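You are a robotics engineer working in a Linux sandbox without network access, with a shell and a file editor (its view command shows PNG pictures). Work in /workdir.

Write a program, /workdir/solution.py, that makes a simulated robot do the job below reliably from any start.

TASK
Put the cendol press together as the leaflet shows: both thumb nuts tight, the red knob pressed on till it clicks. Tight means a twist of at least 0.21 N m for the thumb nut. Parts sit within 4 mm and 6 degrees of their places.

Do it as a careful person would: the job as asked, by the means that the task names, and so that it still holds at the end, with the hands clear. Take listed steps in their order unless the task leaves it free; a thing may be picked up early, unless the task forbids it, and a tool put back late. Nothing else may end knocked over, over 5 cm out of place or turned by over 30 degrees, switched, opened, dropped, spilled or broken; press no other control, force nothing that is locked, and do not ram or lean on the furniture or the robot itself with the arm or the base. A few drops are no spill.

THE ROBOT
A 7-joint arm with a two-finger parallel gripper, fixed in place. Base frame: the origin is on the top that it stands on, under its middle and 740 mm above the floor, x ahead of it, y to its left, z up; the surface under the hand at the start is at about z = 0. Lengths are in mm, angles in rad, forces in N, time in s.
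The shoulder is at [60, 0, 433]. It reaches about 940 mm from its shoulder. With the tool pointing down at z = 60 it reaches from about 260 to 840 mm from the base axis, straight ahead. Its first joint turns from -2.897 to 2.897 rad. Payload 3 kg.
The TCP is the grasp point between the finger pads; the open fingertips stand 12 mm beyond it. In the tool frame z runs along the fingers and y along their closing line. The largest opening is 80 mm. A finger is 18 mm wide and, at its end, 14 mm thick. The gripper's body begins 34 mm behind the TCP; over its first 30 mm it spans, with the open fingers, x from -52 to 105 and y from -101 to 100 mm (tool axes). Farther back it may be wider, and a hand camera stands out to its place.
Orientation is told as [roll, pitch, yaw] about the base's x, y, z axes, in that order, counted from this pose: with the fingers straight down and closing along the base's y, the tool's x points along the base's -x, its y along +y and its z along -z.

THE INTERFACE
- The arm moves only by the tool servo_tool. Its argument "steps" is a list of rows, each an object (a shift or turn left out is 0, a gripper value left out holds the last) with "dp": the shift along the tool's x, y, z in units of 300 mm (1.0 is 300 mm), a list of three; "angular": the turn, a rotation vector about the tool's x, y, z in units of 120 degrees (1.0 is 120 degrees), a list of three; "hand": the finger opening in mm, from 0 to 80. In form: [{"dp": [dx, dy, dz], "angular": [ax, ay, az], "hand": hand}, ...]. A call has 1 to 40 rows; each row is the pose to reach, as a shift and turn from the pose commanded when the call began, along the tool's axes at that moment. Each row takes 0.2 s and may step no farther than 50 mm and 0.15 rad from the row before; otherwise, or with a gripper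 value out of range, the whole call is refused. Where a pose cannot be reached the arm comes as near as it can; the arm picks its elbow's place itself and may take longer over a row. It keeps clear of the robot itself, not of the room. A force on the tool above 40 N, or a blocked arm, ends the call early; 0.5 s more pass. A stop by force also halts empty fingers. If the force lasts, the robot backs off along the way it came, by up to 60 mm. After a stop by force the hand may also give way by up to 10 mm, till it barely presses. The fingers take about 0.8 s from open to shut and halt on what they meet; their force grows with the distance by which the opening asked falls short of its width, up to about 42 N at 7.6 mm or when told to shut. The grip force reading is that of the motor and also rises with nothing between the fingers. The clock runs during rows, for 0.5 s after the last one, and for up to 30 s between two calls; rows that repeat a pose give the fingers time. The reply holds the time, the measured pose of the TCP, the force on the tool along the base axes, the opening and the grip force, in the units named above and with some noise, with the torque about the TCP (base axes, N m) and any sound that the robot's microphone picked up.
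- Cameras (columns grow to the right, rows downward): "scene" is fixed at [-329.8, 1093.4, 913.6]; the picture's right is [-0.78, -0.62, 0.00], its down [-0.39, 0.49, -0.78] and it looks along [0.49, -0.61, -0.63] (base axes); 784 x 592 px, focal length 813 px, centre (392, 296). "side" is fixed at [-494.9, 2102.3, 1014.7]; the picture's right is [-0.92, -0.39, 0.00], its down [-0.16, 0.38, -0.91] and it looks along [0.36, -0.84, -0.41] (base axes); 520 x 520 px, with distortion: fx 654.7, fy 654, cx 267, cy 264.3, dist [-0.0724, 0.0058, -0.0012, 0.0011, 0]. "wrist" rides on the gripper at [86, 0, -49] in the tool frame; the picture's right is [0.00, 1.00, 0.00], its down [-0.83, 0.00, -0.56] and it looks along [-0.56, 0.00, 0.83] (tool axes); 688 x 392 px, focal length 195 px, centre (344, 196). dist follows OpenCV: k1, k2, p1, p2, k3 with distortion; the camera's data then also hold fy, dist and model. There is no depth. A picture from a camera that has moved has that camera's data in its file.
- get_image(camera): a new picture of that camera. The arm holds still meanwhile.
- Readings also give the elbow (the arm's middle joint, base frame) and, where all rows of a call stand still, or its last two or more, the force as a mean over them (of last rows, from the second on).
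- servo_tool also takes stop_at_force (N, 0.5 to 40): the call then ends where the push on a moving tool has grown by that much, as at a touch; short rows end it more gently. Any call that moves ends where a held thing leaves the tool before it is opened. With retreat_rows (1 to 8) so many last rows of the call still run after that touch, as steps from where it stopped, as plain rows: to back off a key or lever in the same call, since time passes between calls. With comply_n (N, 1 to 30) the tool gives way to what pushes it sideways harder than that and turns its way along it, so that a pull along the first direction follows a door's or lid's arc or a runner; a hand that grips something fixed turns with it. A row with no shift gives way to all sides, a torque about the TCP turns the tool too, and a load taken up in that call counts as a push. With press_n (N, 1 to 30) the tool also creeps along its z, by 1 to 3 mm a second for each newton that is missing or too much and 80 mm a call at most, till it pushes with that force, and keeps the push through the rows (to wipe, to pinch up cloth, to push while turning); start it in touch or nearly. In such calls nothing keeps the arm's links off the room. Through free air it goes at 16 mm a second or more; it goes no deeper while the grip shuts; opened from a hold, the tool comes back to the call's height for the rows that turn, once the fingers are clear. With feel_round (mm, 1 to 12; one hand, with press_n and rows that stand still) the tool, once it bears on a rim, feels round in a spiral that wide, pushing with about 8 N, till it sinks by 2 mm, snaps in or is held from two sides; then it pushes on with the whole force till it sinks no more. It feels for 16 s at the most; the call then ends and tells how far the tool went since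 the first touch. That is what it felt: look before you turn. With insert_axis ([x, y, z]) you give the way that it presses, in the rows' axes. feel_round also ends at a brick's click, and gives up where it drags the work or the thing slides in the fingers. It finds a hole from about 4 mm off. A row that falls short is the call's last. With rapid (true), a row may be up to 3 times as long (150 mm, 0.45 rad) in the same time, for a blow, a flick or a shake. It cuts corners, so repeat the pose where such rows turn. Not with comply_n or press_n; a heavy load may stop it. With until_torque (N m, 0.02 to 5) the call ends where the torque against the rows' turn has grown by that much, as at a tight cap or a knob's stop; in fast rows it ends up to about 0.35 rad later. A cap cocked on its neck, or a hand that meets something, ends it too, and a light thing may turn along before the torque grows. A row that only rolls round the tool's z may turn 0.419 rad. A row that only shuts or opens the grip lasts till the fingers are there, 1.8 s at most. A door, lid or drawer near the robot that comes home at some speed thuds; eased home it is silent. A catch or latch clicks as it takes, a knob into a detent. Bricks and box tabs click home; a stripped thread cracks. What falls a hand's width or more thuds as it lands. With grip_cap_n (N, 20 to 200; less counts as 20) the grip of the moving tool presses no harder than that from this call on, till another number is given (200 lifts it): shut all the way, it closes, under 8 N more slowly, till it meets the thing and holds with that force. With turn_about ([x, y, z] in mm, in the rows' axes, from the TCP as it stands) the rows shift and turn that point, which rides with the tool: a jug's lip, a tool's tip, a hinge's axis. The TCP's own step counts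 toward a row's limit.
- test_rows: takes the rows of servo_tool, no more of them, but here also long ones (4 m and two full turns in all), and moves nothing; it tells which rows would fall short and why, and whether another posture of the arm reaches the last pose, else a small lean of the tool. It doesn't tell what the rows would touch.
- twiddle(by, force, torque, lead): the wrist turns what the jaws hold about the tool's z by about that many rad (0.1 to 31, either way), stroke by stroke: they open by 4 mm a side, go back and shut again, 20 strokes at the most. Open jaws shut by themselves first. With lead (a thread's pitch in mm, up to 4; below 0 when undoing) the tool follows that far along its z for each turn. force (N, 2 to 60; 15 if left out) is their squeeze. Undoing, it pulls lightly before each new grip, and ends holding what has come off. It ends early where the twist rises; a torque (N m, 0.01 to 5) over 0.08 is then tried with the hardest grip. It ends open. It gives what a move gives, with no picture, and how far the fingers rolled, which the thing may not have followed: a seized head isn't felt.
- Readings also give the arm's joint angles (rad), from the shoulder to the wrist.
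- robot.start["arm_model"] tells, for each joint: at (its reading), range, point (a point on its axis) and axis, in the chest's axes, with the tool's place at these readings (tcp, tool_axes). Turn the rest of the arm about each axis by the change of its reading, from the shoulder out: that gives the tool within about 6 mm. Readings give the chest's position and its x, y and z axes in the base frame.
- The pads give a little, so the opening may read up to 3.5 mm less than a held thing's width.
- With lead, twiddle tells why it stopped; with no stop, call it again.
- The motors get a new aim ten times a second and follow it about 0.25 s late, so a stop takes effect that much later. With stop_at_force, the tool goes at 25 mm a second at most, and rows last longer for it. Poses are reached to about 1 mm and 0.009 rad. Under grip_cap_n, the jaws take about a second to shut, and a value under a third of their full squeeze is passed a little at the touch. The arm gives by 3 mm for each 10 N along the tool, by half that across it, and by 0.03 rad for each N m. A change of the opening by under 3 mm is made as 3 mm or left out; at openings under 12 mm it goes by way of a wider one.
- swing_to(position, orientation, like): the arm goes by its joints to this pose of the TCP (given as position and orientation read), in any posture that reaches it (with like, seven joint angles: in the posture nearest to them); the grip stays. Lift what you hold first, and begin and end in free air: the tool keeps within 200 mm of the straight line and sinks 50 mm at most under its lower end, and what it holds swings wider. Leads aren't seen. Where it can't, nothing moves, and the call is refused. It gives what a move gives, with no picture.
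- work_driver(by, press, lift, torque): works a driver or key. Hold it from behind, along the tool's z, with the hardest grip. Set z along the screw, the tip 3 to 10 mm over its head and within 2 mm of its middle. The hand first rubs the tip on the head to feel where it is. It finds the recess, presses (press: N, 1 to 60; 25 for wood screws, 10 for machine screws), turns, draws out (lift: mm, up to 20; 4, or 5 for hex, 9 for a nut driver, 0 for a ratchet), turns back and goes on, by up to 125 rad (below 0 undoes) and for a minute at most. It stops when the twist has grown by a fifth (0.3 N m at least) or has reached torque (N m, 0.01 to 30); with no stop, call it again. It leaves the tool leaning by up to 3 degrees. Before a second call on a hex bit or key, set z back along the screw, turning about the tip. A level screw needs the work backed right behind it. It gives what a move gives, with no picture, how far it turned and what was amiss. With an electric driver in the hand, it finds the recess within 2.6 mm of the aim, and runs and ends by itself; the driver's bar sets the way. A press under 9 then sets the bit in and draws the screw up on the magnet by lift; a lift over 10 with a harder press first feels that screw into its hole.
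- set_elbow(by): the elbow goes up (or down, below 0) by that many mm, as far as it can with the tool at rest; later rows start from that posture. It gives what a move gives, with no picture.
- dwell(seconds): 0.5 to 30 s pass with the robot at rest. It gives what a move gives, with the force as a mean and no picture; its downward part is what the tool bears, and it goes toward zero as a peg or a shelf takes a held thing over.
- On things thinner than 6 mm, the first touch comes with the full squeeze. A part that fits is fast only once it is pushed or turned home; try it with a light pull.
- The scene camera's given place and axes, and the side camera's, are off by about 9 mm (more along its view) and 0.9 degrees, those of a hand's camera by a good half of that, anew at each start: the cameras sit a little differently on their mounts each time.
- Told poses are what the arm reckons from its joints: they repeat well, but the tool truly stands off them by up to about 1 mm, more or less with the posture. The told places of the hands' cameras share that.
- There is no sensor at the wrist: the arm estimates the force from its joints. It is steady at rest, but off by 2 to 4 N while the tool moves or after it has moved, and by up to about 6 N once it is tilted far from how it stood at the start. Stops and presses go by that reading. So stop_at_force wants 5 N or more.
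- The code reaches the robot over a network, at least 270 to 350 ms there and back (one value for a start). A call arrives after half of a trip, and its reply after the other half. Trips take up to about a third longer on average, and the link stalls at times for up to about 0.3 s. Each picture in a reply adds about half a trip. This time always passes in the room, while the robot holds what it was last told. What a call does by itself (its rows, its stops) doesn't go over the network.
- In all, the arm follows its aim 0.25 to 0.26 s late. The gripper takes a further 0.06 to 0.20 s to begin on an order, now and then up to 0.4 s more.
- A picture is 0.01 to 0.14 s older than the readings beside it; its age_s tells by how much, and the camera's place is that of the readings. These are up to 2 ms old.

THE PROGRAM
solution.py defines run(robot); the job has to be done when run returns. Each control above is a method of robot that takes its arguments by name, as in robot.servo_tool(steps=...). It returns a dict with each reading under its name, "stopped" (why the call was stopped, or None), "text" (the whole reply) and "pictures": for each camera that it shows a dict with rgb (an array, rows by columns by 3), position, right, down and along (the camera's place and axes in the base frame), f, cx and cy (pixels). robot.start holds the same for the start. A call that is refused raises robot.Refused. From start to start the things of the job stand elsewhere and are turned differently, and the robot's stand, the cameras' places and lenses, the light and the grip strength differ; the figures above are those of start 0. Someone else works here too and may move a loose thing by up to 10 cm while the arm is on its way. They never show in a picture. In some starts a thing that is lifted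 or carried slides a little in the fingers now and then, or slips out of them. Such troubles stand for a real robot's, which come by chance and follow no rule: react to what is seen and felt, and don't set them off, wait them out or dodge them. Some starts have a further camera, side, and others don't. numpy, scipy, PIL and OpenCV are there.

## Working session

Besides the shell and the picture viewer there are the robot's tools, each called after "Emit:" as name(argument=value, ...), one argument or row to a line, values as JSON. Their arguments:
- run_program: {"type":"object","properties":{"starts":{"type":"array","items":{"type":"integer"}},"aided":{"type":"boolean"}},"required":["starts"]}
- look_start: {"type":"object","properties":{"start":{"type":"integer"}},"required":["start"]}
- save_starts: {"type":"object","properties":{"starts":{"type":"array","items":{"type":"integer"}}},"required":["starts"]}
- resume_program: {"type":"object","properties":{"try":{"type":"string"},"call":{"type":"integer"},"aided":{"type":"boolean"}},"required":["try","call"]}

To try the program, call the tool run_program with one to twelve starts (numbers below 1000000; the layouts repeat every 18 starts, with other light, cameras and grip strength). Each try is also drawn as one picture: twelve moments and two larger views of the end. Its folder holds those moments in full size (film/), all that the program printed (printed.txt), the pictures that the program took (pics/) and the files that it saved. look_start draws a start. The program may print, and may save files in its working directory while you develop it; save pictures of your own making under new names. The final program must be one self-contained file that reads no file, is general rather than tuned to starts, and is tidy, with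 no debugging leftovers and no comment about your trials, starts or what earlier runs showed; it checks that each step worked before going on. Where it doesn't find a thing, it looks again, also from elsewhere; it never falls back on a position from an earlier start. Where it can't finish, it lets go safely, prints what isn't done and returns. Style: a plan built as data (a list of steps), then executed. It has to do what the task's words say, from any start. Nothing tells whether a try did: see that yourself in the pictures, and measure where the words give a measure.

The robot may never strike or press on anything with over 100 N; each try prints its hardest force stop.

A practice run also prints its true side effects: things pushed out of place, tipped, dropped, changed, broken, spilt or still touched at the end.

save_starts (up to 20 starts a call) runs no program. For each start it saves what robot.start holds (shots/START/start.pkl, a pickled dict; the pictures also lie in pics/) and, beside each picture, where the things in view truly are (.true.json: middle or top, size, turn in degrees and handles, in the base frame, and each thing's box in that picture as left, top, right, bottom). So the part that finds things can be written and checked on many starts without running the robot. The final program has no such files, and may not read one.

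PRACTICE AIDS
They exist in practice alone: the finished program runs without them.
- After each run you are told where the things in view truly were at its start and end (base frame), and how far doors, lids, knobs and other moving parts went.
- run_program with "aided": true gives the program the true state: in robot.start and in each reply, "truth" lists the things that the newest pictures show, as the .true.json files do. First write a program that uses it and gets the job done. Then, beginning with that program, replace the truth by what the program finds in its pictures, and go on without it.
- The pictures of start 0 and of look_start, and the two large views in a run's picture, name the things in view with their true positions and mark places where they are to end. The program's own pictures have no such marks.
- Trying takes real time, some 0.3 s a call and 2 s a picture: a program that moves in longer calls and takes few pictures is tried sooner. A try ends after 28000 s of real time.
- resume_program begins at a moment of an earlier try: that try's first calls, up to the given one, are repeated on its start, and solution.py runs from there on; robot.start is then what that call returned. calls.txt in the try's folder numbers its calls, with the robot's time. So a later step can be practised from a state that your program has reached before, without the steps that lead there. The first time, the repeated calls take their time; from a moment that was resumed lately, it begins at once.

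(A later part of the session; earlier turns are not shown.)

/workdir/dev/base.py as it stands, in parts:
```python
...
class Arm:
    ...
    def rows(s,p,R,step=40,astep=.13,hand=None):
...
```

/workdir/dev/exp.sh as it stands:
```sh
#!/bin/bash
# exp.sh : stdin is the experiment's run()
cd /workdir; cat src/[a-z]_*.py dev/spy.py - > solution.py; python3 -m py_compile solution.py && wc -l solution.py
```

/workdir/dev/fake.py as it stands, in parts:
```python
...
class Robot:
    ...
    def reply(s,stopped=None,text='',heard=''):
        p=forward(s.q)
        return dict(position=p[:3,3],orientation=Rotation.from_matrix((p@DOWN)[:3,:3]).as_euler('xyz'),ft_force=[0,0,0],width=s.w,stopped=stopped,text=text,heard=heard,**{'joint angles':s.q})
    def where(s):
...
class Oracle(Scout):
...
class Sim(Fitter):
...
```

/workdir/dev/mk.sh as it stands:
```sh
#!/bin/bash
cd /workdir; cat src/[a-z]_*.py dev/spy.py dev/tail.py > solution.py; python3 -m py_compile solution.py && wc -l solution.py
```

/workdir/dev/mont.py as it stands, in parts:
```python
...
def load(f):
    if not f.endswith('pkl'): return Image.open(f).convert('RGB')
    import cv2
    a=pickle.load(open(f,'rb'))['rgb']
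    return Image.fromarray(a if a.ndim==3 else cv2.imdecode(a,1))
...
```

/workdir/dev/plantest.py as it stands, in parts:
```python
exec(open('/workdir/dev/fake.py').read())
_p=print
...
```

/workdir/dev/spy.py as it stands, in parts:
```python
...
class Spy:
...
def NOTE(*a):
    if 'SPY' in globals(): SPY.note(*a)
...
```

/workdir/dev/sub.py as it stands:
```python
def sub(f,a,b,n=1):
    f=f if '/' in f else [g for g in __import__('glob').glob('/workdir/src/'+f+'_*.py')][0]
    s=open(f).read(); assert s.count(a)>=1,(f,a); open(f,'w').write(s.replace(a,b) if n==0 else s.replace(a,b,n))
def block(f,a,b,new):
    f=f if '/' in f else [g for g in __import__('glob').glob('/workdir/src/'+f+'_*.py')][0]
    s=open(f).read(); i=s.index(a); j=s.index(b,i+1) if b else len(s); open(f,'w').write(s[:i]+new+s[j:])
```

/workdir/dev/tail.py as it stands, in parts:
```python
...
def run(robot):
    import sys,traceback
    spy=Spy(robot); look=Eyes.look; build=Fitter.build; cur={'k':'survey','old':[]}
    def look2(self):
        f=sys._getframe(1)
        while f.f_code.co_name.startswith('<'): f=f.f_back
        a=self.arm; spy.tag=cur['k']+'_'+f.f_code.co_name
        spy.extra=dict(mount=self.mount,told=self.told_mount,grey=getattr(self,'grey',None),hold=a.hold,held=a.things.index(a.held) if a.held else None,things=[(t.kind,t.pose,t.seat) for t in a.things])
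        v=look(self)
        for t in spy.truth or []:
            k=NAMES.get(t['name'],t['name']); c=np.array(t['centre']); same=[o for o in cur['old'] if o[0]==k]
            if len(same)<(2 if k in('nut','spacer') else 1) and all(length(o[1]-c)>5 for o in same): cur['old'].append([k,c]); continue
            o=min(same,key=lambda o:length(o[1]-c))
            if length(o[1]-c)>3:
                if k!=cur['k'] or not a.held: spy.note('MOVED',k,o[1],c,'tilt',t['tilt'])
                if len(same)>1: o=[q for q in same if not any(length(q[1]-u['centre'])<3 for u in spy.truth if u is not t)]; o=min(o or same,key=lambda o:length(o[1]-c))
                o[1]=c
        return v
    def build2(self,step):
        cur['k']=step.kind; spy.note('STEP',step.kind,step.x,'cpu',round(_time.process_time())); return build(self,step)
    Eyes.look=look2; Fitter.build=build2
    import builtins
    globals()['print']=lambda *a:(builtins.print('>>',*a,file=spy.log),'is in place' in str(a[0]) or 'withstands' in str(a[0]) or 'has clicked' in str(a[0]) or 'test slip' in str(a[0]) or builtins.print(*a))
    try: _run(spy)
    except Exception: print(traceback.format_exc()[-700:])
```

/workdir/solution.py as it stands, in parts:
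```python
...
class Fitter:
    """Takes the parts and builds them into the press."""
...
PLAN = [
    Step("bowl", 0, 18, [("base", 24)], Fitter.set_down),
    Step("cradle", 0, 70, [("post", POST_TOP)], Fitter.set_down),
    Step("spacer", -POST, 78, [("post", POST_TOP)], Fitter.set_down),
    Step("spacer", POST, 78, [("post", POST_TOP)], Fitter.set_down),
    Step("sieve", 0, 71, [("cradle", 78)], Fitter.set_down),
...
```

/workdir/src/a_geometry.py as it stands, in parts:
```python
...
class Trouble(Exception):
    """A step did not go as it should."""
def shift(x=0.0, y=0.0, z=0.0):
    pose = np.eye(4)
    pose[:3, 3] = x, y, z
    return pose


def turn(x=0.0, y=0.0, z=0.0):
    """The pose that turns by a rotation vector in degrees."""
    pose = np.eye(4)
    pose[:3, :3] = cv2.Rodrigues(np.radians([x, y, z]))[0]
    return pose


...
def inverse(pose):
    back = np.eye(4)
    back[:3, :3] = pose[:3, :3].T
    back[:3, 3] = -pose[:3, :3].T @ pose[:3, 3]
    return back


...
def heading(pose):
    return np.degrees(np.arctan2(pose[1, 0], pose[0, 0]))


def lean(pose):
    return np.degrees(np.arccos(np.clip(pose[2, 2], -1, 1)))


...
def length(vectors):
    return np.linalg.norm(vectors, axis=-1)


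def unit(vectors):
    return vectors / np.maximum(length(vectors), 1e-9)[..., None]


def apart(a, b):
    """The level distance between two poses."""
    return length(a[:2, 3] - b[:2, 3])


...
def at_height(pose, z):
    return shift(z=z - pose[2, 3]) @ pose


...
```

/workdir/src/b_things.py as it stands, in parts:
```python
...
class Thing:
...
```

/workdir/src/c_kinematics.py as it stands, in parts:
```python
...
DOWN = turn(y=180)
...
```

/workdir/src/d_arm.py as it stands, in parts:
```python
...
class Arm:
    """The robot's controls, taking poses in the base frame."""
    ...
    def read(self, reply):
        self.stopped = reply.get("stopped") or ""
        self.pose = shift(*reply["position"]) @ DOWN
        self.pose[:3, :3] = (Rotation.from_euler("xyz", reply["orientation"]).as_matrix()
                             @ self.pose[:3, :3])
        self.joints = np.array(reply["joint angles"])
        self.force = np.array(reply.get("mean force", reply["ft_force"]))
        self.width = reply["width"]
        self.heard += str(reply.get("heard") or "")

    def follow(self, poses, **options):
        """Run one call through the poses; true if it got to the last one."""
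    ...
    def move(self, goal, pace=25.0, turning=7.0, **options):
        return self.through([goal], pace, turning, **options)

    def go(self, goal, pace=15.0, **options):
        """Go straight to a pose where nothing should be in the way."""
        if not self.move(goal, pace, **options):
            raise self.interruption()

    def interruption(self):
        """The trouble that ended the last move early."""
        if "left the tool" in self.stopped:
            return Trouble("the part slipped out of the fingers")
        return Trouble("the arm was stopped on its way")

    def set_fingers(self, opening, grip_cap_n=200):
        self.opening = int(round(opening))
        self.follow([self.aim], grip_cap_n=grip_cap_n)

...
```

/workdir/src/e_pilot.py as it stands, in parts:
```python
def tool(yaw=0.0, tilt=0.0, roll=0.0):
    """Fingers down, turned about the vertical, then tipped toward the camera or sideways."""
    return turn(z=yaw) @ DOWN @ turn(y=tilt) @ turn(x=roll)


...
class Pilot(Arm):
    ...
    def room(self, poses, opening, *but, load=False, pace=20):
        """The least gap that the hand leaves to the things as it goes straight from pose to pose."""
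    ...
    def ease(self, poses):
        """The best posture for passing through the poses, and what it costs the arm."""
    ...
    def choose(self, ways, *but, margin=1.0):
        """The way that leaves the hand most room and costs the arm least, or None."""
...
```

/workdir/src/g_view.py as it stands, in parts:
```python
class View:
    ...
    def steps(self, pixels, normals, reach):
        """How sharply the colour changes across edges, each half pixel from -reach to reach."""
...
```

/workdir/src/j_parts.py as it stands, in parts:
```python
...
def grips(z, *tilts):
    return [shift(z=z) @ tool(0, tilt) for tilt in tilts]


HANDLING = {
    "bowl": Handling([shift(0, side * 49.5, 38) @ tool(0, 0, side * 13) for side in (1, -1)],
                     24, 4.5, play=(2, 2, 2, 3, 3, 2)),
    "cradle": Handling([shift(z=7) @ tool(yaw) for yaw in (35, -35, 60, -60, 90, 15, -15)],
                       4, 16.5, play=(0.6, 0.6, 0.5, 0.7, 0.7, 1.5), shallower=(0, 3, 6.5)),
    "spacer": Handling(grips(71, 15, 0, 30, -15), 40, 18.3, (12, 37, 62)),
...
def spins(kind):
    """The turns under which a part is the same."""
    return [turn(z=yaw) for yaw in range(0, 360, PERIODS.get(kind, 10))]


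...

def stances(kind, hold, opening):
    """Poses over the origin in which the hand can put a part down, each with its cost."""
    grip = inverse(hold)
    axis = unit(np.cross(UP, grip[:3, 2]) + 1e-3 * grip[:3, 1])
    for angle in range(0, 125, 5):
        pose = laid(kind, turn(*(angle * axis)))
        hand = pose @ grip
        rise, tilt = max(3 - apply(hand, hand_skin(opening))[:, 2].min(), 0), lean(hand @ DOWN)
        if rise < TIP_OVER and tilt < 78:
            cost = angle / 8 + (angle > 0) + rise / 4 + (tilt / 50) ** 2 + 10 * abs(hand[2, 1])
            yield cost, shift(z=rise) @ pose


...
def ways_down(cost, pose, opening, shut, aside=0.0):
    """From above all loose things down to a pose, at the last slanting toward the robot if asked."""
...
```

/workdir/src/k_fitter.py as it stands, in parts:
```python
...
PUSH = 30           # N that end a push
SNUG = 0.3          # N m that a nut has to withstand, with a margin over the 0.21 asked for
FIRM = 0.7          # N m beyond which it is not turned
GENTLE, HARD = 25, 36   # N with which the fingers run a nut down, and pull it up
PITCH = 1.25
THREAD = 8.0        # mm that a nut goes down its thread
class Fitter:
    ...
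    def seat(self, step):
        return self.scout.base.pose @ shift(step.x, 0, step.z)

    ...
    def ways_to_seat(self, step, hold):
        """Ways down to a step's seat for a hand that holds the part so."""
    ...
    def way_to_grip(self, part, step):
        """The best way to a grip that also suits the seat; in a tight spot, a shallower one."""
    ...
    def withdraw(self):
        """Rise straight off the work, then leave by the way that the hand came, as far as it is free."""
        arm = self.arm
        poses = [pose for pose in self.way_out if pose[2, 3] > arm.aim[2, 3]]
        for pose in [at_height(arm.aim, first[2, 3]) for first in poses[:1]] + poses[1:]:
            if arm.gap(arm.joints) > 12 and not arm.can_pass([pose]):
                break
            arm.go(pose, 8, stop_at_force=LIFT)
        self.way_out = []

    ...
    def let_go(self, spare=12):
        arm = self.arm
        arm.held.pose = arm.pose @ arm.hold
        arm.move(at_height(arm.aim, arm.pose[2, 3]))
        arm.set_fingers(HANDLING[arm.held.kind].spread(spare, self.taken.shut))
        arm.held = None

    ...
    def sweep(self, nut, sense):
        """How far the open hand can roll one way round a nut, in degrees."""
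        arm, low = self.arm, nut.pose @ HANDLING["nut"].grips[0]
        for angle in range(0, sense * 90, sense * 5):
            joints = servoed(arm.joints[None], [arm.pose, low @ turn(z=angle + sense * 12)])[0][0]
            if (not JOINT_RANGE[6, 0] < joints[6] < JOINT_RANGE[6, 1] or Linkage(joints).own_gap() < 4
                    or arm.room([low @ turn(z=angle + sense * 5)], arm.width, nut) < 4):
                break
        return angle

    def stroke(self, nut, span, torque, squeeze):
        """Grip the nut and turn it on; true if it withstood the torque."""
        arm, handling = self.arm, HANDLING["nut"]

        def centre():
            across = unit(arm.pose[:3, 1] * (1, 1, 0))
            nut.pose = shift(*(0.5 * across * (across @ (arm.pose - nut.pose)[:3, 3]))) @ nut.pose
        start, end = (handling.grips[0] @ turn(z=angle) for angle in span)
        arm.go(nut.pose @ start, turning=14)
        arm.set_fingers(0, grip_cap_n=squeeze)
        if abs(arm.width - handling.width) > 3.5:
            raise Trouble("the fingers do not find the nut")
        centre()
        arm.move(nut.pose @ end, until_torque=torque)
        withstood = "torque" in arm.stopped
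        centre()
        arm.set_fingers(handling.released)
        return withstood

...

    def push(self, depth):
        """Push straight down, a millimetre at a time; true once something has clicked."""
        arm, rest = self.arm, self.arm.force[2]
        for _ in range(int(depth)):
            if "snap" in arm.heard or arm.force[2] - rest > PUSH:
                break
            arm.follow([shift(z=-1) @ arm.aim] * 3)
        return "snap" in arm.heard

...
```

Emit:
resume_program(
  try="061_start77",
  call=548,
  aided=true,
)

```text
start 77: the program ran to its end; ended at 1172 s after 82 calls; force stops 0; side effects: none; picture: runs/062_start77/film.png
truly, at the start (base frame, mm): press base middle [260.0, 256.0, 89.0], turned -87.0 degrees; enamel bowl middle [344.0, 497.0, 24.0], turned -115.0 degrees; spacer middle [360.0, 107.0, 41.0], turned -67.0 degrees; spacer middle [360.0, -65.0, 41.0], turned -90.0 degrees; cradle plate middle [263.0, 10.0, 23.0], turned -90.0 degrees; yoke bar middle [190.0, 10.0, 25.0], turned -90.0 degrees; sieve cup middle [239.0, 620.0, 15.0], turned -95.0 degrees; barrel middle [399.0, 606.0, 34.0], turned -95.0 degrees; plunger middle [319.0, 613.0, 78.0], turned -95.0 degrees; barrel lid middle [225.0, 525.0, 12.0], turned 26.0 degrees; thumb nut middle [360.0, 38.0, 12.0], turned -90.0 degrees; thumb nut middle [341.0, -15.0, 12.0], turned 36.0 degrees; palm knob middle [221.0, 429.0, 20.0], turned -137.0 degrees; draining tray middle [307.0, 532.0, 7.0], turned -95.0 degrees
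truly, at the end (base frame, mm): press base middle [260.0, 256.0, 89.0], turned -87.0 degrees; enamel bowl middle [260.0, 256.0, 38.0], turned -51.0 degrees; spacer middle [264.0, 180.0, 115.0], turned -74.0 degrees; spacer middle [255.0, 332.0, 115.0], turned -37.0 degrees; cradle plate middle [260.0, 256.0, 74.0], turned -87.0 degrees; yoke bar middle [260.0, 256.0, 158.0], turned 93.0 degrees; sieve cup middle [261.0, 257.0, 82.0], turned -112.0 degrees; barrel middle [261.0, 258.0, 112.0], turned -62.0 degrees; plunger middle [260.0, 257.0, 156.0], turned 180.0 degrees; barrel lid middle [260.0, 257.0, 144.0], turned 63.0 degrees; thumb nut middle [264.0, 180.0, 172.0], turned -78.0 degrees; thumb nut middle [341.0, -15.0, 12.0], turned 36.0 degrees; palm knob middle [221.0, 429.0, 20.0], turned -137.0 degrees; ribbed tray middle [285.0, 10.0, 10.0], turned -90.0 degrees; cendol press leaflet middle [567.0, 321.0, 133.0], turned -90.0 degrees; draining tray middle [307.0, 532.0, 7.0], turned -95.0 degrees
28.2 23.8 ([264.0, 180.0, 172.0], -57.0)
0.7 36  24.5 Mz 0.09 0.22 0.21 0.17 yaw 2.77 0.668 0.668 ([264.0, 180.0, 172.0], -76.0)
0.3 36 stopped in row 9:  24.2 Mz 0.01 0.31 0.2 0.2 yaw 2.766 1.739 1.739 ([264.0, 180.0, 172.0], -76.0)
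0.7 36  24.3 Mz 0.29 -0.04 0.0 0.06 yaw 2.763 0.67 0.67 ([264.0, 180.0, 172.0], -77.0)
0.3 36 stopped in row 4:  23.9 Mz 0.16 0.08 0.18 0.14 yaw 2.768 2.436 2.436 ([264.0, 180.0, 172.0], -77.0)
0.3 36 stopped in row 5:  24.0 Mz 0.31 0.08 0.21 0.1 yaw 2.771 2.419 2.419 ([264.0, 180.0, 172.0], -77.0)
0.25 36  24.1 Mz 0.06 0.41 0.25 0.05 yaw 2.77 1.726 1.718 ([264.0, 180.0, 172.0], -77.0)
0.25 36 stopped in row 5:  23.8 Mz 0.18 0.24 0.3 0.13 yaw 2.768 2.379 2.37 ([264.0, 180.0, 172.0], -78.0)
0.22 36 stopped in row 4:  24.3 Mz -0.14 0.01 0.18 0.07 yaw 2.761 2.41 2.41 ([264.0, 180.0, 172.0], -78.0)
0.3 200 stopped in row 5:  24.1 Mz 0.22 0.01 0.1 -0.02 yaw 2.768 2.409 2.409 ([264.0, 180.0, 172.0], -78.0)
0.3 200 stopped in row 5:  23.7 Mz 0.17 0.11 0.2 0.05 yaw 2.768 2.363 2.354 ([264.0, 180.0, 172.0], -78.0)
t: 1167.9
position: [264.5, 179.6, 181.7]
orientation: [0.0, -0.002, 2.363]
ft_force: [-0.1, 2.8, -0.4]
mean force: [-0.13, 1.36, 1.24]
moment: [-0.27, 0.18, 0.2]
width: 28.5
grasp_force: 24.0
joint angles: [1.492, 0.326, -0.96, 2.641, -2.409, -0.407, 0.644]
elbow: [139.2, 140.0, 717.0]
chest position: [-0.2, 0.1, 433.1]
chest axes: [[1.0, 0.0, 0.0], [0.0, 1.0, 0.0], [0.0, 0.0, 1.0]]
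```

```bash
cd /workdir && dev/exp.sh <<'E'
def run(robot):
    spy=Spy(robot); arm=Arm(spy); arm.opening=0
    start=shift(*arm.pose[:3,3])@tool(heading(arm.pose@DOWN))
    def nut():
        r=spy.get_image(camera='wrist'); t=min((t for t in r['truth'] if 'nut' in t['name']),key=lambda t:length(t['centre']-start[:3,3]))
        return t['yaw']
    arm.set_fingers(41); out=[]
    for grip in (1,0,1,0,1,0,1,0):
        arm.go(start@turn(z=20),turning=14); arm.go(start,turning=14); arm.set_fingers(0 if grip else 41,36); rows=[]
        for a in np.arange(1,41)*1.5:
            arm.follow([start@turn(z=a)]); r=spy.last
            rows.append((a,r['moment'][2],heading(arm.pose@inverse(arm.aim)),r['width'],r['grasp_force']))
        arm.set_fingers(41); out.append(rows); print(grip,nut())
    np.save('steps.npy',out)
    for turning,rapid in ((7,0),(7,0),(23,0),(23,0),(23,0),(23,0),(3,0),(3,0)):
        arm.go(start,turning=14); arm.set_fingers(0,36); arm.move(start@turn(z=114),turning=turning); arm.set_fingers(41); print(turning,nut(),end='; ')
E
```

```text
2099 solution.py
```

Emit:
resume_program(
  try="061_start77",
  call=548,
  aided=true,
)

```text
start 77: the program ran to its end; ended at 1493 s after 401 calls; force stops 0; side effects: none; picture: runs/063_start77/film.png
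truly, at the start (base frame, mm): press base middle [260.0, 256.0, 89.0], turned -87.0 degrees; enamel bowl middle [344.0, 497.0, 24.0], turned -115.0 degrees; spacer middle [360.0, 107.0, 41.0], turned -67.0 degrees; spacer middle [360.0, -65.0, 41.0], turned -90.0 degrees; cradle plate middle [263.0, 10.0, 23.0], turned -90.0 degrees; yoke bar middle [190.0, 10.0, 25.0], turned -90.0 degrees; sieve cup middle [239.0, 620.0, 15.0], turned -95.0 degrees; barrel middle [399.0, 606.0, 34.0], turned -95.0 degrees; plunger middle [319.0, 613.0, 78.0], turned -95.0 degrees; barrel lid middle [225.0, 525.0, 12.0], turned 26.0 degrees; thumb nut middle [360.0, 38.0, 12.0], turned -90.0 degrees; thumb nut middle [341.0, -15.0, 12.0], turned 36.0 degrees; palm knob middle [221.0, 429.0, 20.0], turned -137.0 degrees; draining tray middle [307.0, 532.0, 7.0], turned -95.0 degrees
truly, at the end (base frame, mm): press base middle [260.0, 256.0, 89.0], turned -87.0 degrees; enamel bowl middle [261.0, 256.0, 38.0], turned -52.0 degrees; spacer middle [264.0, 180.0, 115.0], turned -75.0 degrees; spacer middle [256.0, 332.0, 115.0], turned -38.0 degrees; cradle plate middle [261.0, 256.0, 74.0], turned -87.0 degrees; yoke bar middle [260.0, 256.0, 158.0], turned 93.0 degrees; sieve cup middle [261.0, 257.0, 82.0], turned -112.0 degrees; barrel middle [261.0, 257.0, 112.0], turned -62.0 degrees; plunger middle [261.0, 257.0, 156.0], turned 180.0 degrees; barrel lid middle [261.0, 257.0, 144.0], turned 63.0 degrees; thumb nut middle [264.0, 180.0, 172.0], turned -85.0 degrees; thumb nut middle [341.0, -15.0, 12.0], turned 36.0 degrees; palm knob middle [221.0, 429.0, 20.0], turned -137.0 degrees; ribbed tray middle [285.0, 10.0, 10.0], turned -90.0 degrees; cendol press leaflet middle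 [567.0, 321.0, 133.0], turned -90.0 degrees; draining tray middle [307.0, 532.0, 7.0], turned -95.0 degrees
1 -75.0
0 -75.0
1 -78.0
0 -78.0
1 -80.0
0 -80.0
1 -82.0
0 -82.0
7 -82.0; 7 -82.0; 23 -82.0; 23 -83.0; 23 -84.0; 23 -84.0; 3 -84.0; 3 -85.0;
```

```bash
cd /workdir && python3 - <<'E'
import numpy as np
np.set_printoptions(precision=2,suppress=True,linewidth=220)
a=np.load('runs/063_start77/steps.npy')
g,o=a[2::2],a[1::2]
print('Mz open',o[...,1].mean(),o[...,1].std(),'grip',g[...,1].mean(),g[...,1].std())
print('lag open',o[...,2].mean(1),'grip',a[0::2,:,2].mean(1))
f=lambda x:x.reshape(20,2).mean(1)
print('first Mz',f(a[0,:,1]-o[...,1].mean()))
print('first lag',f(np.radians(a[0,:,2]-o[...,2].mean(0))/.03))
print('first w',f(a[0,:,3]))
print('Mz',f(g[...,1].mean(0)-o[...,1].mean()))
print('lag',f(np.radians(g[...,2].mean(0)-o[...,2].mean(0))/.03))
print('w',f(g[...,3].mean(0)))
print('F',f(g[...,4].mean(0)))
print('open',f(o[...,1].mean(0)))
E
```

```text
Mz open 0.03825 0.05898675698832748 grip 0.19024999999999997 0.13524953789200167
lag open [-0.13 -0.12 -0.09 -0.08] grip [0.31 0.25 0.26 0.23]
first Mz [0.09 0.21 0.23 0.28 0.34 0.4  0.42 0.32 0.27 0.27 0.28 0.23 0.16 0.15 0.16 0.1  0.1  0.4  0.34 0.33]
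first lag [0.15 0.29 0.28 0.29 0.33 0.38 0.35 0.29 0.26 0.3  0.25 0.2  0.17 0.06 0.05 0.03 0.12 0.32 0.34 0.34]
first w [28.2  28.2  28.2  28.2  28.35 28.5  28.8  29.1  29.25 29.4  29.4  29.4  29.4  29.25 28.95 28.65 28.35 28.2  28.5  28.8 ]
Mz [0.16 0.12 0.1  0.05 0.03 0.06 0.19 0.29 0.32 0.28 0.25 0.23 0.2  0.18 0.16 0.11 0.05 0.01 0.02 0.24]
lag [0.19 0.19 0.16 0.05 0.1  0.08 0.27 0.35 0.36 0.29 0.33 0.31 0.21 0.2  0.21 0.18 0.11 0.04 0.06 0.35]
w [29.4  29.4  29.3  29.15 28.85 28.5  28.25 28.4  28.7  28.95 29.2  29.35 29.4  29.4  29.4  29.25 29.05 28.7  28.4  28.25]
F [23.95 23.82 23.92 24.07 24.22 24.1  23.95 24.08 23.78 24.05 24.13 23.87 23.93 24.02 24.28 23.78 23.93 23.92 23.85 24.  ]
open [0.02 0.02 0.03 0.03 0.01 0.01 0.01 0.04 0.04 0.05 0.05 0.04 0.04 0.04 0.05 0.07 0.07 0.07 0.04 0.04]
```

```bash
cd /workdir && python3 - <<'E'
exec(open('dev/sub.py').read())
sub('d','''        self.width = reply["width"]
''','''        self.twist = reply["moment"][2]
        self.width = reply["width"]
''')
block('k','    def stroke(self','    def push(self','''    def roll(self, nut, angles):
        """Roll the hand round the nut to each angle; gives the twist that it meets there."""
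        twists = []
        for angle in angles:
            free = self.arm.move(round_nut(nut, angle), until_torque=FIRM)
            twists.append(self.arm.twist)
            if not free and "torque" not in self.arm.stopped:
                raise self.arm.interruption()
        return np.array(twists)

    def stroke(self, nut, angles, squeeze):
        """Grip the nut at the first angle and turn it through the others; gives the twists."""
        arm, handling = self.arm, HANDLING["nut"]

        def centre():
            across = unit(arm.pose[:3, 1] * (1, 1, 0))
            nut.pose = shift(*(0.5 * across * (across @ (arm.pose - nut.pose)[:3, 3]))) @ nut.pose
        arm.go(round_nut(nut, angles[0]), turning=14)
        arm.set_fingers(0, grip_cap_n=squeeze)
        if abs(arm.width - handling.width) > 3.5:
            raise Trouble("the fingers do not find the nut")
        centre()
        twists = self.roll(nut, angles[1:])
        centre()
        arm.set_fingers(handling.released)
        return twists

    def withstood(self, nut, span):
        """The twist that the nut withstands: the peak as the pads climb over one of its corners,
        less what the open hand reads on the same way."""
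        angles = np.arange(span[0], min(span[0] + 50, span[1]), 2)
        self.arm.go(round_nut(nut, angles[0]), turning=14)
        idle = self.roll(nut, angles[2::3])
        twists = self.stroke(nut, angles, HARD) - idle.mean()
        NOTE("twists", idle, twists)  # DEV
        return np.convolve(twists, np.ones(4) / 4, "valid").max()

    def screw_tight(self, step):
        """Run the nut down its thread, then pull it up until it has twice been measured tight.
        The pads slip before the thread takes harm."""
        arm, nut = self.arm, self.arm.held
        self.let_go()
        left, proofs = min(nut.pose[2, 3] - step.z + 1, THREAD), []
        nut.pose = shift(*nut.pose[:2, 3], step.z) @ turn(z=heading(arm.aim @ DOWN))
        span = [self.sweep(nut, sense) for sense in (-1, 1)]
        if span[1] - span[0] < 40:
            raise Trouble("the hand has no room to turn the nut")
        while len(proofs) < 2:
            if left < -THREAD:
                raise Trouble("the nut does not come tight")
            nut.pose = at_height(nut.pose, step.z + max(left, 0))
            self.stroke(nut, span, GENTLE if left > 0 else HARD)
            if left <= 0 and (twist := self.withstood(nut, span)) > SNUG:
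                proofs.append(twist)
            left -= PITCH * (span[1] - span[0]) / 360
        print(f"The nut withstands {np.mean(proofs):.2f} N m.")

''')
sub('k','SNUG = 0.3          #','SNUG = 0.25         #')
sub('k','''        arm, low = self.arm, nut.pose @ HANDLING["nut"].grips[0]
''','''        arm = self.arm
''')
sub('k','low @ turn(z=angle + sense * 12)','round_nut(nut, angle + sense * 12)')
sub('k','low @ turn(z=angle + sense * 5)','round_nut(nut, angle + sense * 5)')
sub('j','''def stances(''','''def round_nut(nut, angle):
    """The hand's pose at a nut, rolled on clockwise by an angle."""
    return nut.pose @ HANDLING["nut"].grips[0] @ turn(z=angle)


def stances(''')
E
grep -h "until_torque" runs/059*/log.txt runs/060*/log.txt | grep -o "0\.[37]} \|stopped in row [0-9]*: .\{25\}" | sed 's/row [0-9]*//' | sort | uniq -c;  grep -h "until_torque': 0.7" runs/059*/log.txt runs/060*/log.txt | grep -c stopped; grep -n "STEP nut\|STEP knob" -B1 runs/060_start61/log.txt runs/059_start61/log.txt runs/059_start59/log.txt 2>/dev/null| cut -c1-100
```

```text
    111 0.3} 
    804 0.7} 
    115 stopped in : the torque grew by the am
6
runs/059_start61/log.txt-755->> The yoke is in place.
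runs/059_start61/log.txt:756:## STEP nut -76.0 cpu 103
--
runs/059_start61/log.txt-913->> The nut is in place.
runs/059_start61/log.txt:914:## STEP nut 76.0 cpu 108
--
runs/059_start61/log.txt-1077->> The nut is in place.
runs/059_start61/log.txt:1078:## STEP knob 0 cpu 114
--
runs/059_start59/log.txt-866->> The yoke is in place.
runs/059_start59/log.txt:867:## STEP nut -76.0 cpu 167
--
runs/059_start59/log.txt-1040->> The nut is in place.
runs/059_start59/log.txt:1041:## STEP nut 76.0 cpu 176
--
runs/059_start59/log.txt-1204->> The nut is in place.
runs/059_start59/log.txt:1205:## STEP knob 0 cpu 181
```

```bash
cd /workdir && python3 - <<'E'
exec(open('dev/sub.py').read())
sub('k','''            free = self.arm.move(round_nut(nut, angle), until_torque=FIRM)
            twists.append(self.arm.twist)
            if not free and "torque" not in self.arm.stopped:
                raise self.arm.interruption()
''','''            self.arm.move(round_nut(nut, angle), until_torque=FIRM)
            twists.append(self.arm.twist)
''')
sub('dev/tail.py',"or 'withstands' in str(a[0]) ","")
sub('dev/fake.py',"ft_force=[0,0,0],","ft_force=[0,0,0],moment=[0,0,.4*(s.w<31)],")
E
dev/mk.sh; cat >> solution.py <<'E'
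_n=[0]
def _st(self,step):
    Fitter.screw_tight(self,step); _n[0]+=1
    if _n[0]==1: raise Trouble('test trouble')
PLAN[9].finish=_st
E
awk '{d=$2-p;p=$2; if($1>=340&&$1<520) printf "%s%s ", ($1%10==0?$1":":""),(d>8?int(d):"") ($4=="servo_tool"?".":substr($4,1,1))}' runs/061_start75/calls.txt
```

```text
2132 solution.py
340:. . s s . g . s . g 350:. s . g 11. s g s g s 360:g 32s g s g s g 11s s g 370:31s g s g s g 10s s g 31s 380:g s g s g 10s s g 32s . 390:. g . g . . g . g . 400:. . s g 9. . . . . . 410:. . s g s g s g 9s s 420:g s s g s s g 15s . . 430:g . g . . g . g . . 440:. g s . . g . g . . 450:. . . . . g . . g . 460:g . . . . . . g . . 470:. . . g . g s . . g 480:. g . . g . . . s g 490:s g s g 9s s g s s s 500:s g s s g 13s s . . g 510:. g . . g . g . . . 
```

Emit:
run_program(
  starts=[77,75],
  aided=true,
)

```text
start 77: the program ran to its end; ended at 1565 s after 844 calls; force stops 0; side effects: none; picture: runs/064_start77/film.png
truly, at the start (base frame, mm): press base middle [260.0, 256.0, 89.0], turned -87.0 degrees; enamel bowl middle [344.0, 497.0, 24.0], turned -115.0 degrees; spacer middle [360.0, 107.0, 41.0], turned -67.0 degrees; spacer middle [360.0, -65.0, 41.0], turned -90.0 degrees; cradle plate middle [263.0, 10.0, 23.0], turned -90.0 degrees; yoke bar middle [190.0, 10.0, 25.0], turned -90.0 degrees; sieve cup middle [239.0, 620.0, 15.0], turned -95.0 degrees; barrel middle [399.0, 606.0, 34.0], turned -95.0 degrees; plunger middle [319.0, 613.0, 78.0], turned -95.0 degrees; barrel lid middle [225.0, 525.0, 12.0], turned 26.0 degrees; thumb nut middle [360.0, 38.0, 12.0], turned -90.0 degrees; thumb nut middle [341.0, -15.0, 12.0], turned 36.0 degrees; palm knob middle [221.0, 429.0, 20.0], turned -137.0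 degrees; draining tray middle [307.0, 532.0, 7.0], turned -95.0 degrees
truly, at the end (base frame, mm): press base middle [259.0, 254.0, 89.0], turned -88.0 degrees; enamel bowl middle [260.0, 254.0, 38.0], turned -52.0 degrees; spacer middle [262.0, 179.0, 115.0], turned -66.0 degrees; spacer middle [256.0, 330.0, 115.0], turned -81.0 degrees; cradle plate middle [259.0, 255.0, 74.0], turned -88.0 degrees; yoke bar middle [259.0, 255.0, 158.0], turned 92.0 degrees; sieve cup middle [259.0, 255.0, 82.0], turned -22.0 degrees; barrel middle [259.0, 255.0, 112.0], turned -63.0 degrees; plunger middle [259.0, 255.0, 156.0], turned 179.0 degrees; barrel lid middle [259.0, 255.0, 144.0], turned 52.0 degrees; thumb nut middle [261.0, 178.0, 172.0], turned -78.0 degrees; thumb nut middle [341.0, -15.0, 12.0], turned 36.0 degrees; palm knob middle [221.0, 429.0, 20.0], turned -137.0 degrees; ribbed tray middle [285.0, 10.0, 10.0], turned -90.0 degrees; cendol press leaflet middle [567.0, 321.0, 133.0], turned -90.0 degrees
Attempt 1 at the spacer: the part slipped out of the fingers.
The nut withstands 0.29 N m.
Attempt 1 at the nut: test trouble.
Attempt 2 at the nut: the part slipped out of the fingers.
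Attempt 3 at the nut: the part slipped out of the fingers.
Attempt 4 at the nut: the part slipped out of the fingers.
Attempt 5 at the nut: the part slipped out of the fingers.
Stopping: the nut could not be fitted. Not fitted: nut, nut, knob.

start 75: the program ran to its end; ended at 1474 s after 788 calls; force stops 0; side effects: none; picture: runs/064_start75/film.png
truly, at the start (base frame, mm): press base middle [309.0, 169.0, 89.0], turned -112.0 degrees; enamel bowl middle [355.0, 382.0, 24.0], turned -91.0 degrees; spacer middle [321.0, -4.0, 41.0], turned 33.0 degrees; spacer middle [339.0, -178.0, 41.0], turned 45.0 degrees; cradle plate middle [263.0, -90.0, 23.0], turned -90.0 degrees; yoke bar middle [190.0, -90.0, 25.0], turned -90.0 degrees; sieve cup middle [223.0, 527.0, 15.0], turned -91.0 degrees; barrel middle [383.0, 524.0, 34.0], turned -91.0 degrees; plunger middle [316.0, 491.0, 78.0], turned -80.0 degrees; barrel lid middle [222.0, 445.0, 12.0], turned -91.0 degrees; thumb nut middle [360.0, -62.0, 12.0], turned -90.0 degrees; thumb nut middle [360.0, -118.0, 12.0], turned -90.0 degrees; palm knob middle [210.0, 363.0, 20.0], turned 92.0 degrees; cendol press leaflet middle [553.0, 150.0, 133.0], turned -87.0 degrees; ribbed tray middle [285.0, -90.0, 10.0], turned -90.0 degrees
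truly, at the end (base frame, mm): press base middle [308.0, 169.0, 89.0], turned -112.0 degrees; enamel bowl middle [309.0, 168.0, 38.0], turned -116.0 degrees; spacer middle [280.0, 98.0, 115.0], turned 54.0 degrees; spacer middle [338.0, 239.0, 115.0], turned 83.0 degrees; cradle plate middle [308.0, 169.0, 74.0], turned -112.0 degrees; yoke bar middle [309.0, 169.0, 158.0], turned -112.0 degrees; sieve cup middle [309.0, 169.0, 82.0], turned 46.0 degrees; barrel middle [310.0, 169.0, 112.0], turned -34.0 degrees; plunger middle [310.0, 169.0, 156.0], turned -132.0 degrees; barrel lid middle [310.0, 169.0, 144.0], turned -94.0 degrees; thumb nut middle [280.0, 98.0, 172.0], turned 80.0 degrees; thumb nut middle [360.0, -118.0, 12.0], turned -90.0 degrees; palm knob middle [210.0, 363.0, 20.0], turned 92.0 degrees; cendol press leaflet middle [553.0, 150.0, 133.0], turned -87.0 degrees; ribbed tray middle [285.0, -90.0, 10.0], turned -90.0 degrees
The nut withstands 0.36 N m.
Attempt 1 at the nut: test trouble.
Attempt 2 at the nut: the part slipped out of the fingers.
Attempt 3 at the nut: the part slipped out of the fingers.
Attempt 4 at the nut: the part slipped out of the fingers.
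Attempt 5 at the nut: the part slipped out of the fingers.
Stopping: the nut could not be fitted. Not fitted: nut, nut, knob.
```

```bash
cd /workdir && for r in 064_start77 064_start75; do grep -A1 "twists" runs/$r/log.txt | grep -v servo| cut -c1-260; sed -n '/test trouble/,/Attempt 2/p' runs/$r/log.txt | grep -v swing | cut -c1-150 | head -24; done
```

```text
## twists [0.01 0.05 0.06 0.11 0.04 0.06 0.08 0.09] [ 0.1  -0.06  0.04 -0.02 -0.18 -0.25  0.08  0.34  0.24  0.21  0.22  0.22  0.16  0.23  0.25  0.23  0.16  0.08  0.13  0.05 -0.   -0.07  0.01 -0.07]
--
## twists [0.08 0.01 0.06 0.03 0.04 0.02 0.05 0.08] [ 0.11  0.06 -0.03  0.06  0.07  0.01  0.01  0.3   0.34  0.33  0.32  0.29  0.26  0.25  0.2   0.26  0.26  0.21  0.21  0.19  0.1   0.09  0.08  0.06]
--
## twists [ 0.    0.02  0.    0.06  0.03  0.07 -0.02 -0.01] [ 0.27  0.21  0.2   0.16  0.12  0.06  0.01 -0.21  0.15  0.36  0.3   0.17  0.21  0.24  0.21  0.26  0.24  0.22  0.17  0.05  0.18  0.11  0.11 -0.06]
>> The nut withstands 0.29 N m.
>> Attempt 1 at the nut: test trouble.
741 t1288.2 servo4 {'stop_at_force': 22} p[263.5,179.7,208.9] o[-0.002,-0.004,1.924] F[1.8,-0.9,-1.4] M[0.02,0.11,-0.11] w40.9/0.1 q[1.75,0.3,-1.21,2.
742 t1289.6 servo3  p[263.4,179.2,238.8] o[-0.002,-0.002,1.924] F[0.1,-0.4,-0.9] M[0.09,-0.13,-0.12] w40.9/0.1 q[2.0,0.25,-1.44,2.62,-2.64,-0.55,1.35]
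748 picture nut_tour
## MOVED nut [264. 180. 180.] [264. 180. 172.] tilt 0
750 picture nut_tour
752 picture nut_tour
## likeliest nut [(np.float64(0.74), 1, [264.0, 180.0, 172.0])]
754 t1339.9 servo1 {'grip_cap_n': 200} p[265.6,182.4,291.4] o[0.004,0.347,0.935] F[0.7,0.4,-1.0] M[-0.31,0.13,0.13] w44.0/0.0 q[0.76,-0.41,-0.0,2.85,-
755 t1341.0 servo1  p[265.6,182.4,291.4] o[0.004,0.347,0.935] F[0.7,0.3,-1.0] M[-0.3,0.15,0.12] w44.0/0.1 q[0.76,-0.41,-0.0,2.85,-0.07,1.04,-0.13]  {'
756 picture nut_approach
## track base 80 0.69 [-0.75 -0.17  0.16 -0.   -0.    0.28]
## track ribbed tray 90 0.67 [-0.54  0.99 -1.28 -0.02  0.01 -0.48]
## track nut 62 0.78 [ 0.53 -0.03 -0.05 -0.    0.   -0.  ]
## track nut 60 0.74 [ 0.02 -0.58 -0.09  0.    0.   -0.  ]
757 t1343.0 servo3  p[265.3,182.4,250.9] o[0.003,0.349,0.935] F[0.5,0.2,2.1] M[-0.21,-0.11,0.16] w44.0/0.0 q[0.75,-0.28,0.0,2.88,-0.07,0.9,-0.12]  
758 picture nut_approach
## track base 74 0.66 [-0.26 -0.17  0.07  0.   -0.    0.28]
## track ribbed tray 83 0.66 [-1.79  1.83 -0.46 -0.01  0.   -0.42]
## track nut 62 0.79 [ 0.61  0.27 -0.07 -0.    0.   -0.  ]
## track nut 60 0.73 [ 0.33 -0.63 -0.11  0.    0.   -0.  ]
## pinpoint nut 121 0.86 [ 0.13 -0.6  -0.05  0.    0.   -0.  ] err [0.2 0.4 0.1]
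759 t1346.6 servo11 {'stop_at_force': 10} p[265.8,182.8,201.6] o[0.003,0.347,0.937] F[2.7,-0.3,-0.4] M[0.01,0.12,0.1] w44.0/0.1 q[0.74,-0.1,0.01,2.88,
760 t1348.6 servo6 {'stop_at_force': 9} p[266.2,182.9,186.8] o[0.003,0.347,0.936] F[0.9,0.9,-0.3] M[-0.16,0.05,0.22] w44.0/0.1 q[0.74,-0.05,0.01,2.88,
## twists [ 0.15  0.07  0.2   0.27  0.26  0.24  0.12 -0.01] [ 0.03 -0.04  0.19  0.34  0.48  0.39  0.41  0.48  0.41  0.29  0.29  0.25  0.32  0.19  0.2   0.19  0.19  0.12  0.06 -0.09 -0.1   0.1   0.2   0.29]
--
## twists [0.22 0.36 0.28 0.33 0.26 0.19 0.11 0.07] [-0.14 -0.12 -0.07 -0.1   0.24  0.17  0.24  0.16  0.17  0.17  0.1   0.07  0.01 -0.07 -0.04 -0.05 -0.11 -0.03 -0.11 -0.11 -0.22 -0.25 -0.03  0.11]
--
## twists [0.2  0.25 0.17 0.18 0.18 0.22 0.13 0.06] [ 0.05  0.04 -0.06 -0.11 -0.13  0.23  0.3   0.31  0.31  0.14  0.24  0.22  0.19  0.14  0.15  0.14  0.07  0.03  0.07  0.12  0.05  0.01  0.04  0.21]
>> The nut withstands 0.36 N m.
>> Attempt 1 at the nut: test trouble.
691 t1211.7 servo4 {'stop_at_force': 22} p[282.4,98.6,208.9] o[-0.002,0.002,-1.745] F[-0.3,1.9,1.0] M[-0.1,-0.22,0.02] w41.2/0.1 q[1.49,0.19,-1.22,2.7
695 picture nut_tour
## MOVED nut [281.  99. 181.] [281.  98. 172.] tilt 0
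697 picture nut_tour
699 picture nut_tour
## likeliest nut [(np.float64(0.76), 3, [281.0, 99.0, 172.0])]
701 t1260.0 servo1 {'grip_cap_n': 200} p[286.0,96.6,290.0] o[-0.003,0.698,-0.386] F[0.9,4.5,0.4] M[-0.35,-0.36,0.51] w44.3/0.0 q[0.17,-0.3,-0.01,2.79,
702 t1261.0 servo1  p[286.0,96.6,290.0] o[-0.003,0.698,-0.384] F[0.9,4.5,0.3] M[-0.35,-0.36,0.5] w44.3/0.2 q[0.17,-0.3,-0.01,2.79,0.35,1.29,0.33]  {'m
703 picture nut_approach
## track base 90 0.79 [-0.73  0.61  0.29 -0.01  0.    0.17]
## track ribbed tray 86 0.75 [-4.35  3.57  0.2   0.01 -0.01 -0.39]
## track nut 51 0.64 [ 0.21 -0.59 -0.01  0.    0.   -0.  ]
704 t1263.0 servo3  p[285.8,96.3,250.2] o[-0.004,0.698,-0.386] F[0.6,3.6,1.1] M[-0.14,-0.34,0.58] w44.3/0.0 q[0.17,-0.18,-0.0,2.81,0.38,1.16,0.29]  
705 picture nut_approach
## track base 84 0.63 [-0.36  0.65  0.19 -0.   -0.    0.25]
## track ribbed tray 77 0.71 [ 0.41 -0.1   0.24 -0.   -0.01  0.12]
## track nut 51 0.6 [ 0.32 -0.5  -0.01  0.    0.   -0.  ]
## pinpoint nut 102 0.74 [ 0.27 -0.46  0.    0.    0.   -0.  ] err [0.2 0.7 0.5]
706 t1266.6 servo11 {'stop_at_force': 10} p[286.4,96.6,200.5] o[-0.004,0.698,-0.386] F[0.7,1.8,1.6] M[-0.05,-0.43,0.49] w44.3/0.0 q[0.18,-0.0,0.01,2.8
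707 t1268.5 servo5 {'stop_at_force': 9} p[286.5,96.1,185.4] o[-0.004,0.698,-0.386] F[1.7,1.0,1.3] M[-0.02,-0.39,0.29] w44.3/0.1 q[0.18,0.05,0.01,2.8,0
708 picture nut_approach
## pinpoint nut 159 0.76 [ 0.11 -0.09  0.05  0.    0.    0.  ] err [0.3 0.8 0.5]
709 t1270.4 servo1 {'grip_cap_n': 200} p[286.7,96.4,185.6] o[-0.002,0.698,-0.386] F[2.2,3.7,2.1] M[-0.21,-0.45,0.25] w28.7/23.9 q[0.18,0.05,0.01,2.8,0
```

```bash
cd /workdir && cat >> dev/fake.py <<'E'
def from_pic(f):
    p=pickle.load(open(glob.glob(f)[0],'rb')); st=pickle.load(open('/workdir/shots/0/start.pkl','rb'))
    R=Robot(dict(st,**{'joint angles':p['reading']['joint angles']})); F=R.F=Sim(R); F.scout=Oracle(F.arm)
    F.arm.things=[Thing(*t) for t in p['things']]; F.scout.base=one(F.arm.things,'base'); return F,p
E
cat > /tmp/t.py <<'E'
exec(open('/workdir/dev/fake.py').read())
F,p=from_pic('runs/064_start77/756_*.pkl'); arm=F.arm
step=PLAN[9]; nut=min((t for t in arm.things if t.kind=='nut'),key=lambda t:apart(t.pose,F.seat(step))); F.wanted=nut
print(nut.pose,lean(nut.pose))
g=HANDLING['nut'].grips[0]
w=arm.choose(F.ways_to_seat(step,inverse(g)),nut); print(w and w.cost)
for s in spins('nut')[::3]:
    for w in ways_down(0,nut.pose@s@g,44,28.8): print(round(heading(s)),round(arm.room(w.poses,44,nut),1),arm.ease(w.poses)[1],end='; ')
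w=F.way_to_grip(nut,step); print(w and w.cost)
import re
for r in ('064_start77','064_start75'):
    L=open(f'runs/{r}/log.txt').read().split('\n')
    for i,l in enumerate(L):
        if 'twists' in l:
            S=[x for x in L[i-38:i] if 'until_torque' in x]; y=np.array([float(re.search(r' o\[[^\]]*,([-\d.]+)\]',x)[1]) for x in S])
            a=np.radians(np.arange(0,50,2)); idle=y[-32:-24]+a[2::3]; gr=y[-24:]+a[1:]
            print((idle-idle.mean())/.03,(gr-idle.mean())/.03)
E
python3 /tmp/t.py
```

```text
[[ -0.06  -1.     0.   263.63]
 [  1.    -0.06   0.   180.22]
 [  0.     0.     1.   164.17]
 [  0.     0.     0.     1.  ]] 1.4787793334710982e-06
8.70879244389532
0 9.5 inf; 0 9.5 inf; 30 5.2 inf; 30 5.2 inf; 60 5.2 inf; 60 5.2 inf; 90 -2.5 inf; 90 -2.5 inf; 120 5.2 inf; 120 5.2 inf; 150 5.2 inf; 150 5.2 inf; 180 9.5 inf; 180 9.5 inf; -150 5.2 inf; -150 5.2 inf; -120 5.2 inf; -120 5.2 inf; -90 -2.5 inf; -90 -2.5 inf; -60 5.2 inf; -60 5.2 inf; -30 5.2 inf; -30 5.2 inf; None
[-0.07  0.06 -0.05  0.14 -0.1   0.02  0.01  0.  ] [ 0.3   0.07 -0.    0.19  0.06  0.12  0.35  0.41  0.54  0.31  0.37  0.43  0.37  0.36  0.29  0.19  0.29  0.35  0.11  0.18  0.24  0.14  0.07 -0.04]
[ 0.05  0.01 -0.1  -0.01  0.02  0.04 -0.1   0.09] [0.26 0.15 0.15 0.21 0.08 0.07 0.14 0.2  0.5  0.36 0.33 0.46 0.32 0.45 0.21 0.31 0.31 0.14 0.1  0.26 0.03 0.02 0.25 0.15]
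[ 0.    0.09  0.05 -0.06 -0.03 -0.04  0.01 -0.03] [ 0.31  0.07  0.07  0.06  0.03  0.19 -0.05  0.12  0.42  0.48  0.31  0.47  0.3   0.47  0.3   0.29  0.26  0.32  0.32  0.31  0.14  0.17  0.14  0.07]
[ 0.07 -0.04 -0.05  0.08 -0.03 -0.04 -0.05  0.07] [ 0.14 -0.03  0.3   0.46  0.59  0.42  0.35  0.42  0.48  0.48  0.41  0.37  0.3   0.3   0.16  0.13  0.19  0.05  0.25 -0.05  0.14  0.44  0.47  0.47]
[ 0.07  0.03 -0.05 -0.09  0.07 -0.11  0.01  0.07] [0.07 0.24 0.13 0.2  0.49 0.49 0.42 0.35 0.48 0.48 0.31 0.24 0.3  0.37 0.3  0.36 0.32 0.19 0.18 0.18 0.08 0.11 0.3  0.6 ]
[ 0.08 -0.06  0.1   0.09  0.01 -0.03 -0.11 -0.08] [0.15 0.15 0.01 0.14 0.07 0.54 0.77 0.46 0.43 0.32 0.42 0.35 0.38 0.25 0.31 0.24 0.37 0.03 0.13 0.19 0.02 0.09 0.08 0.31]
```

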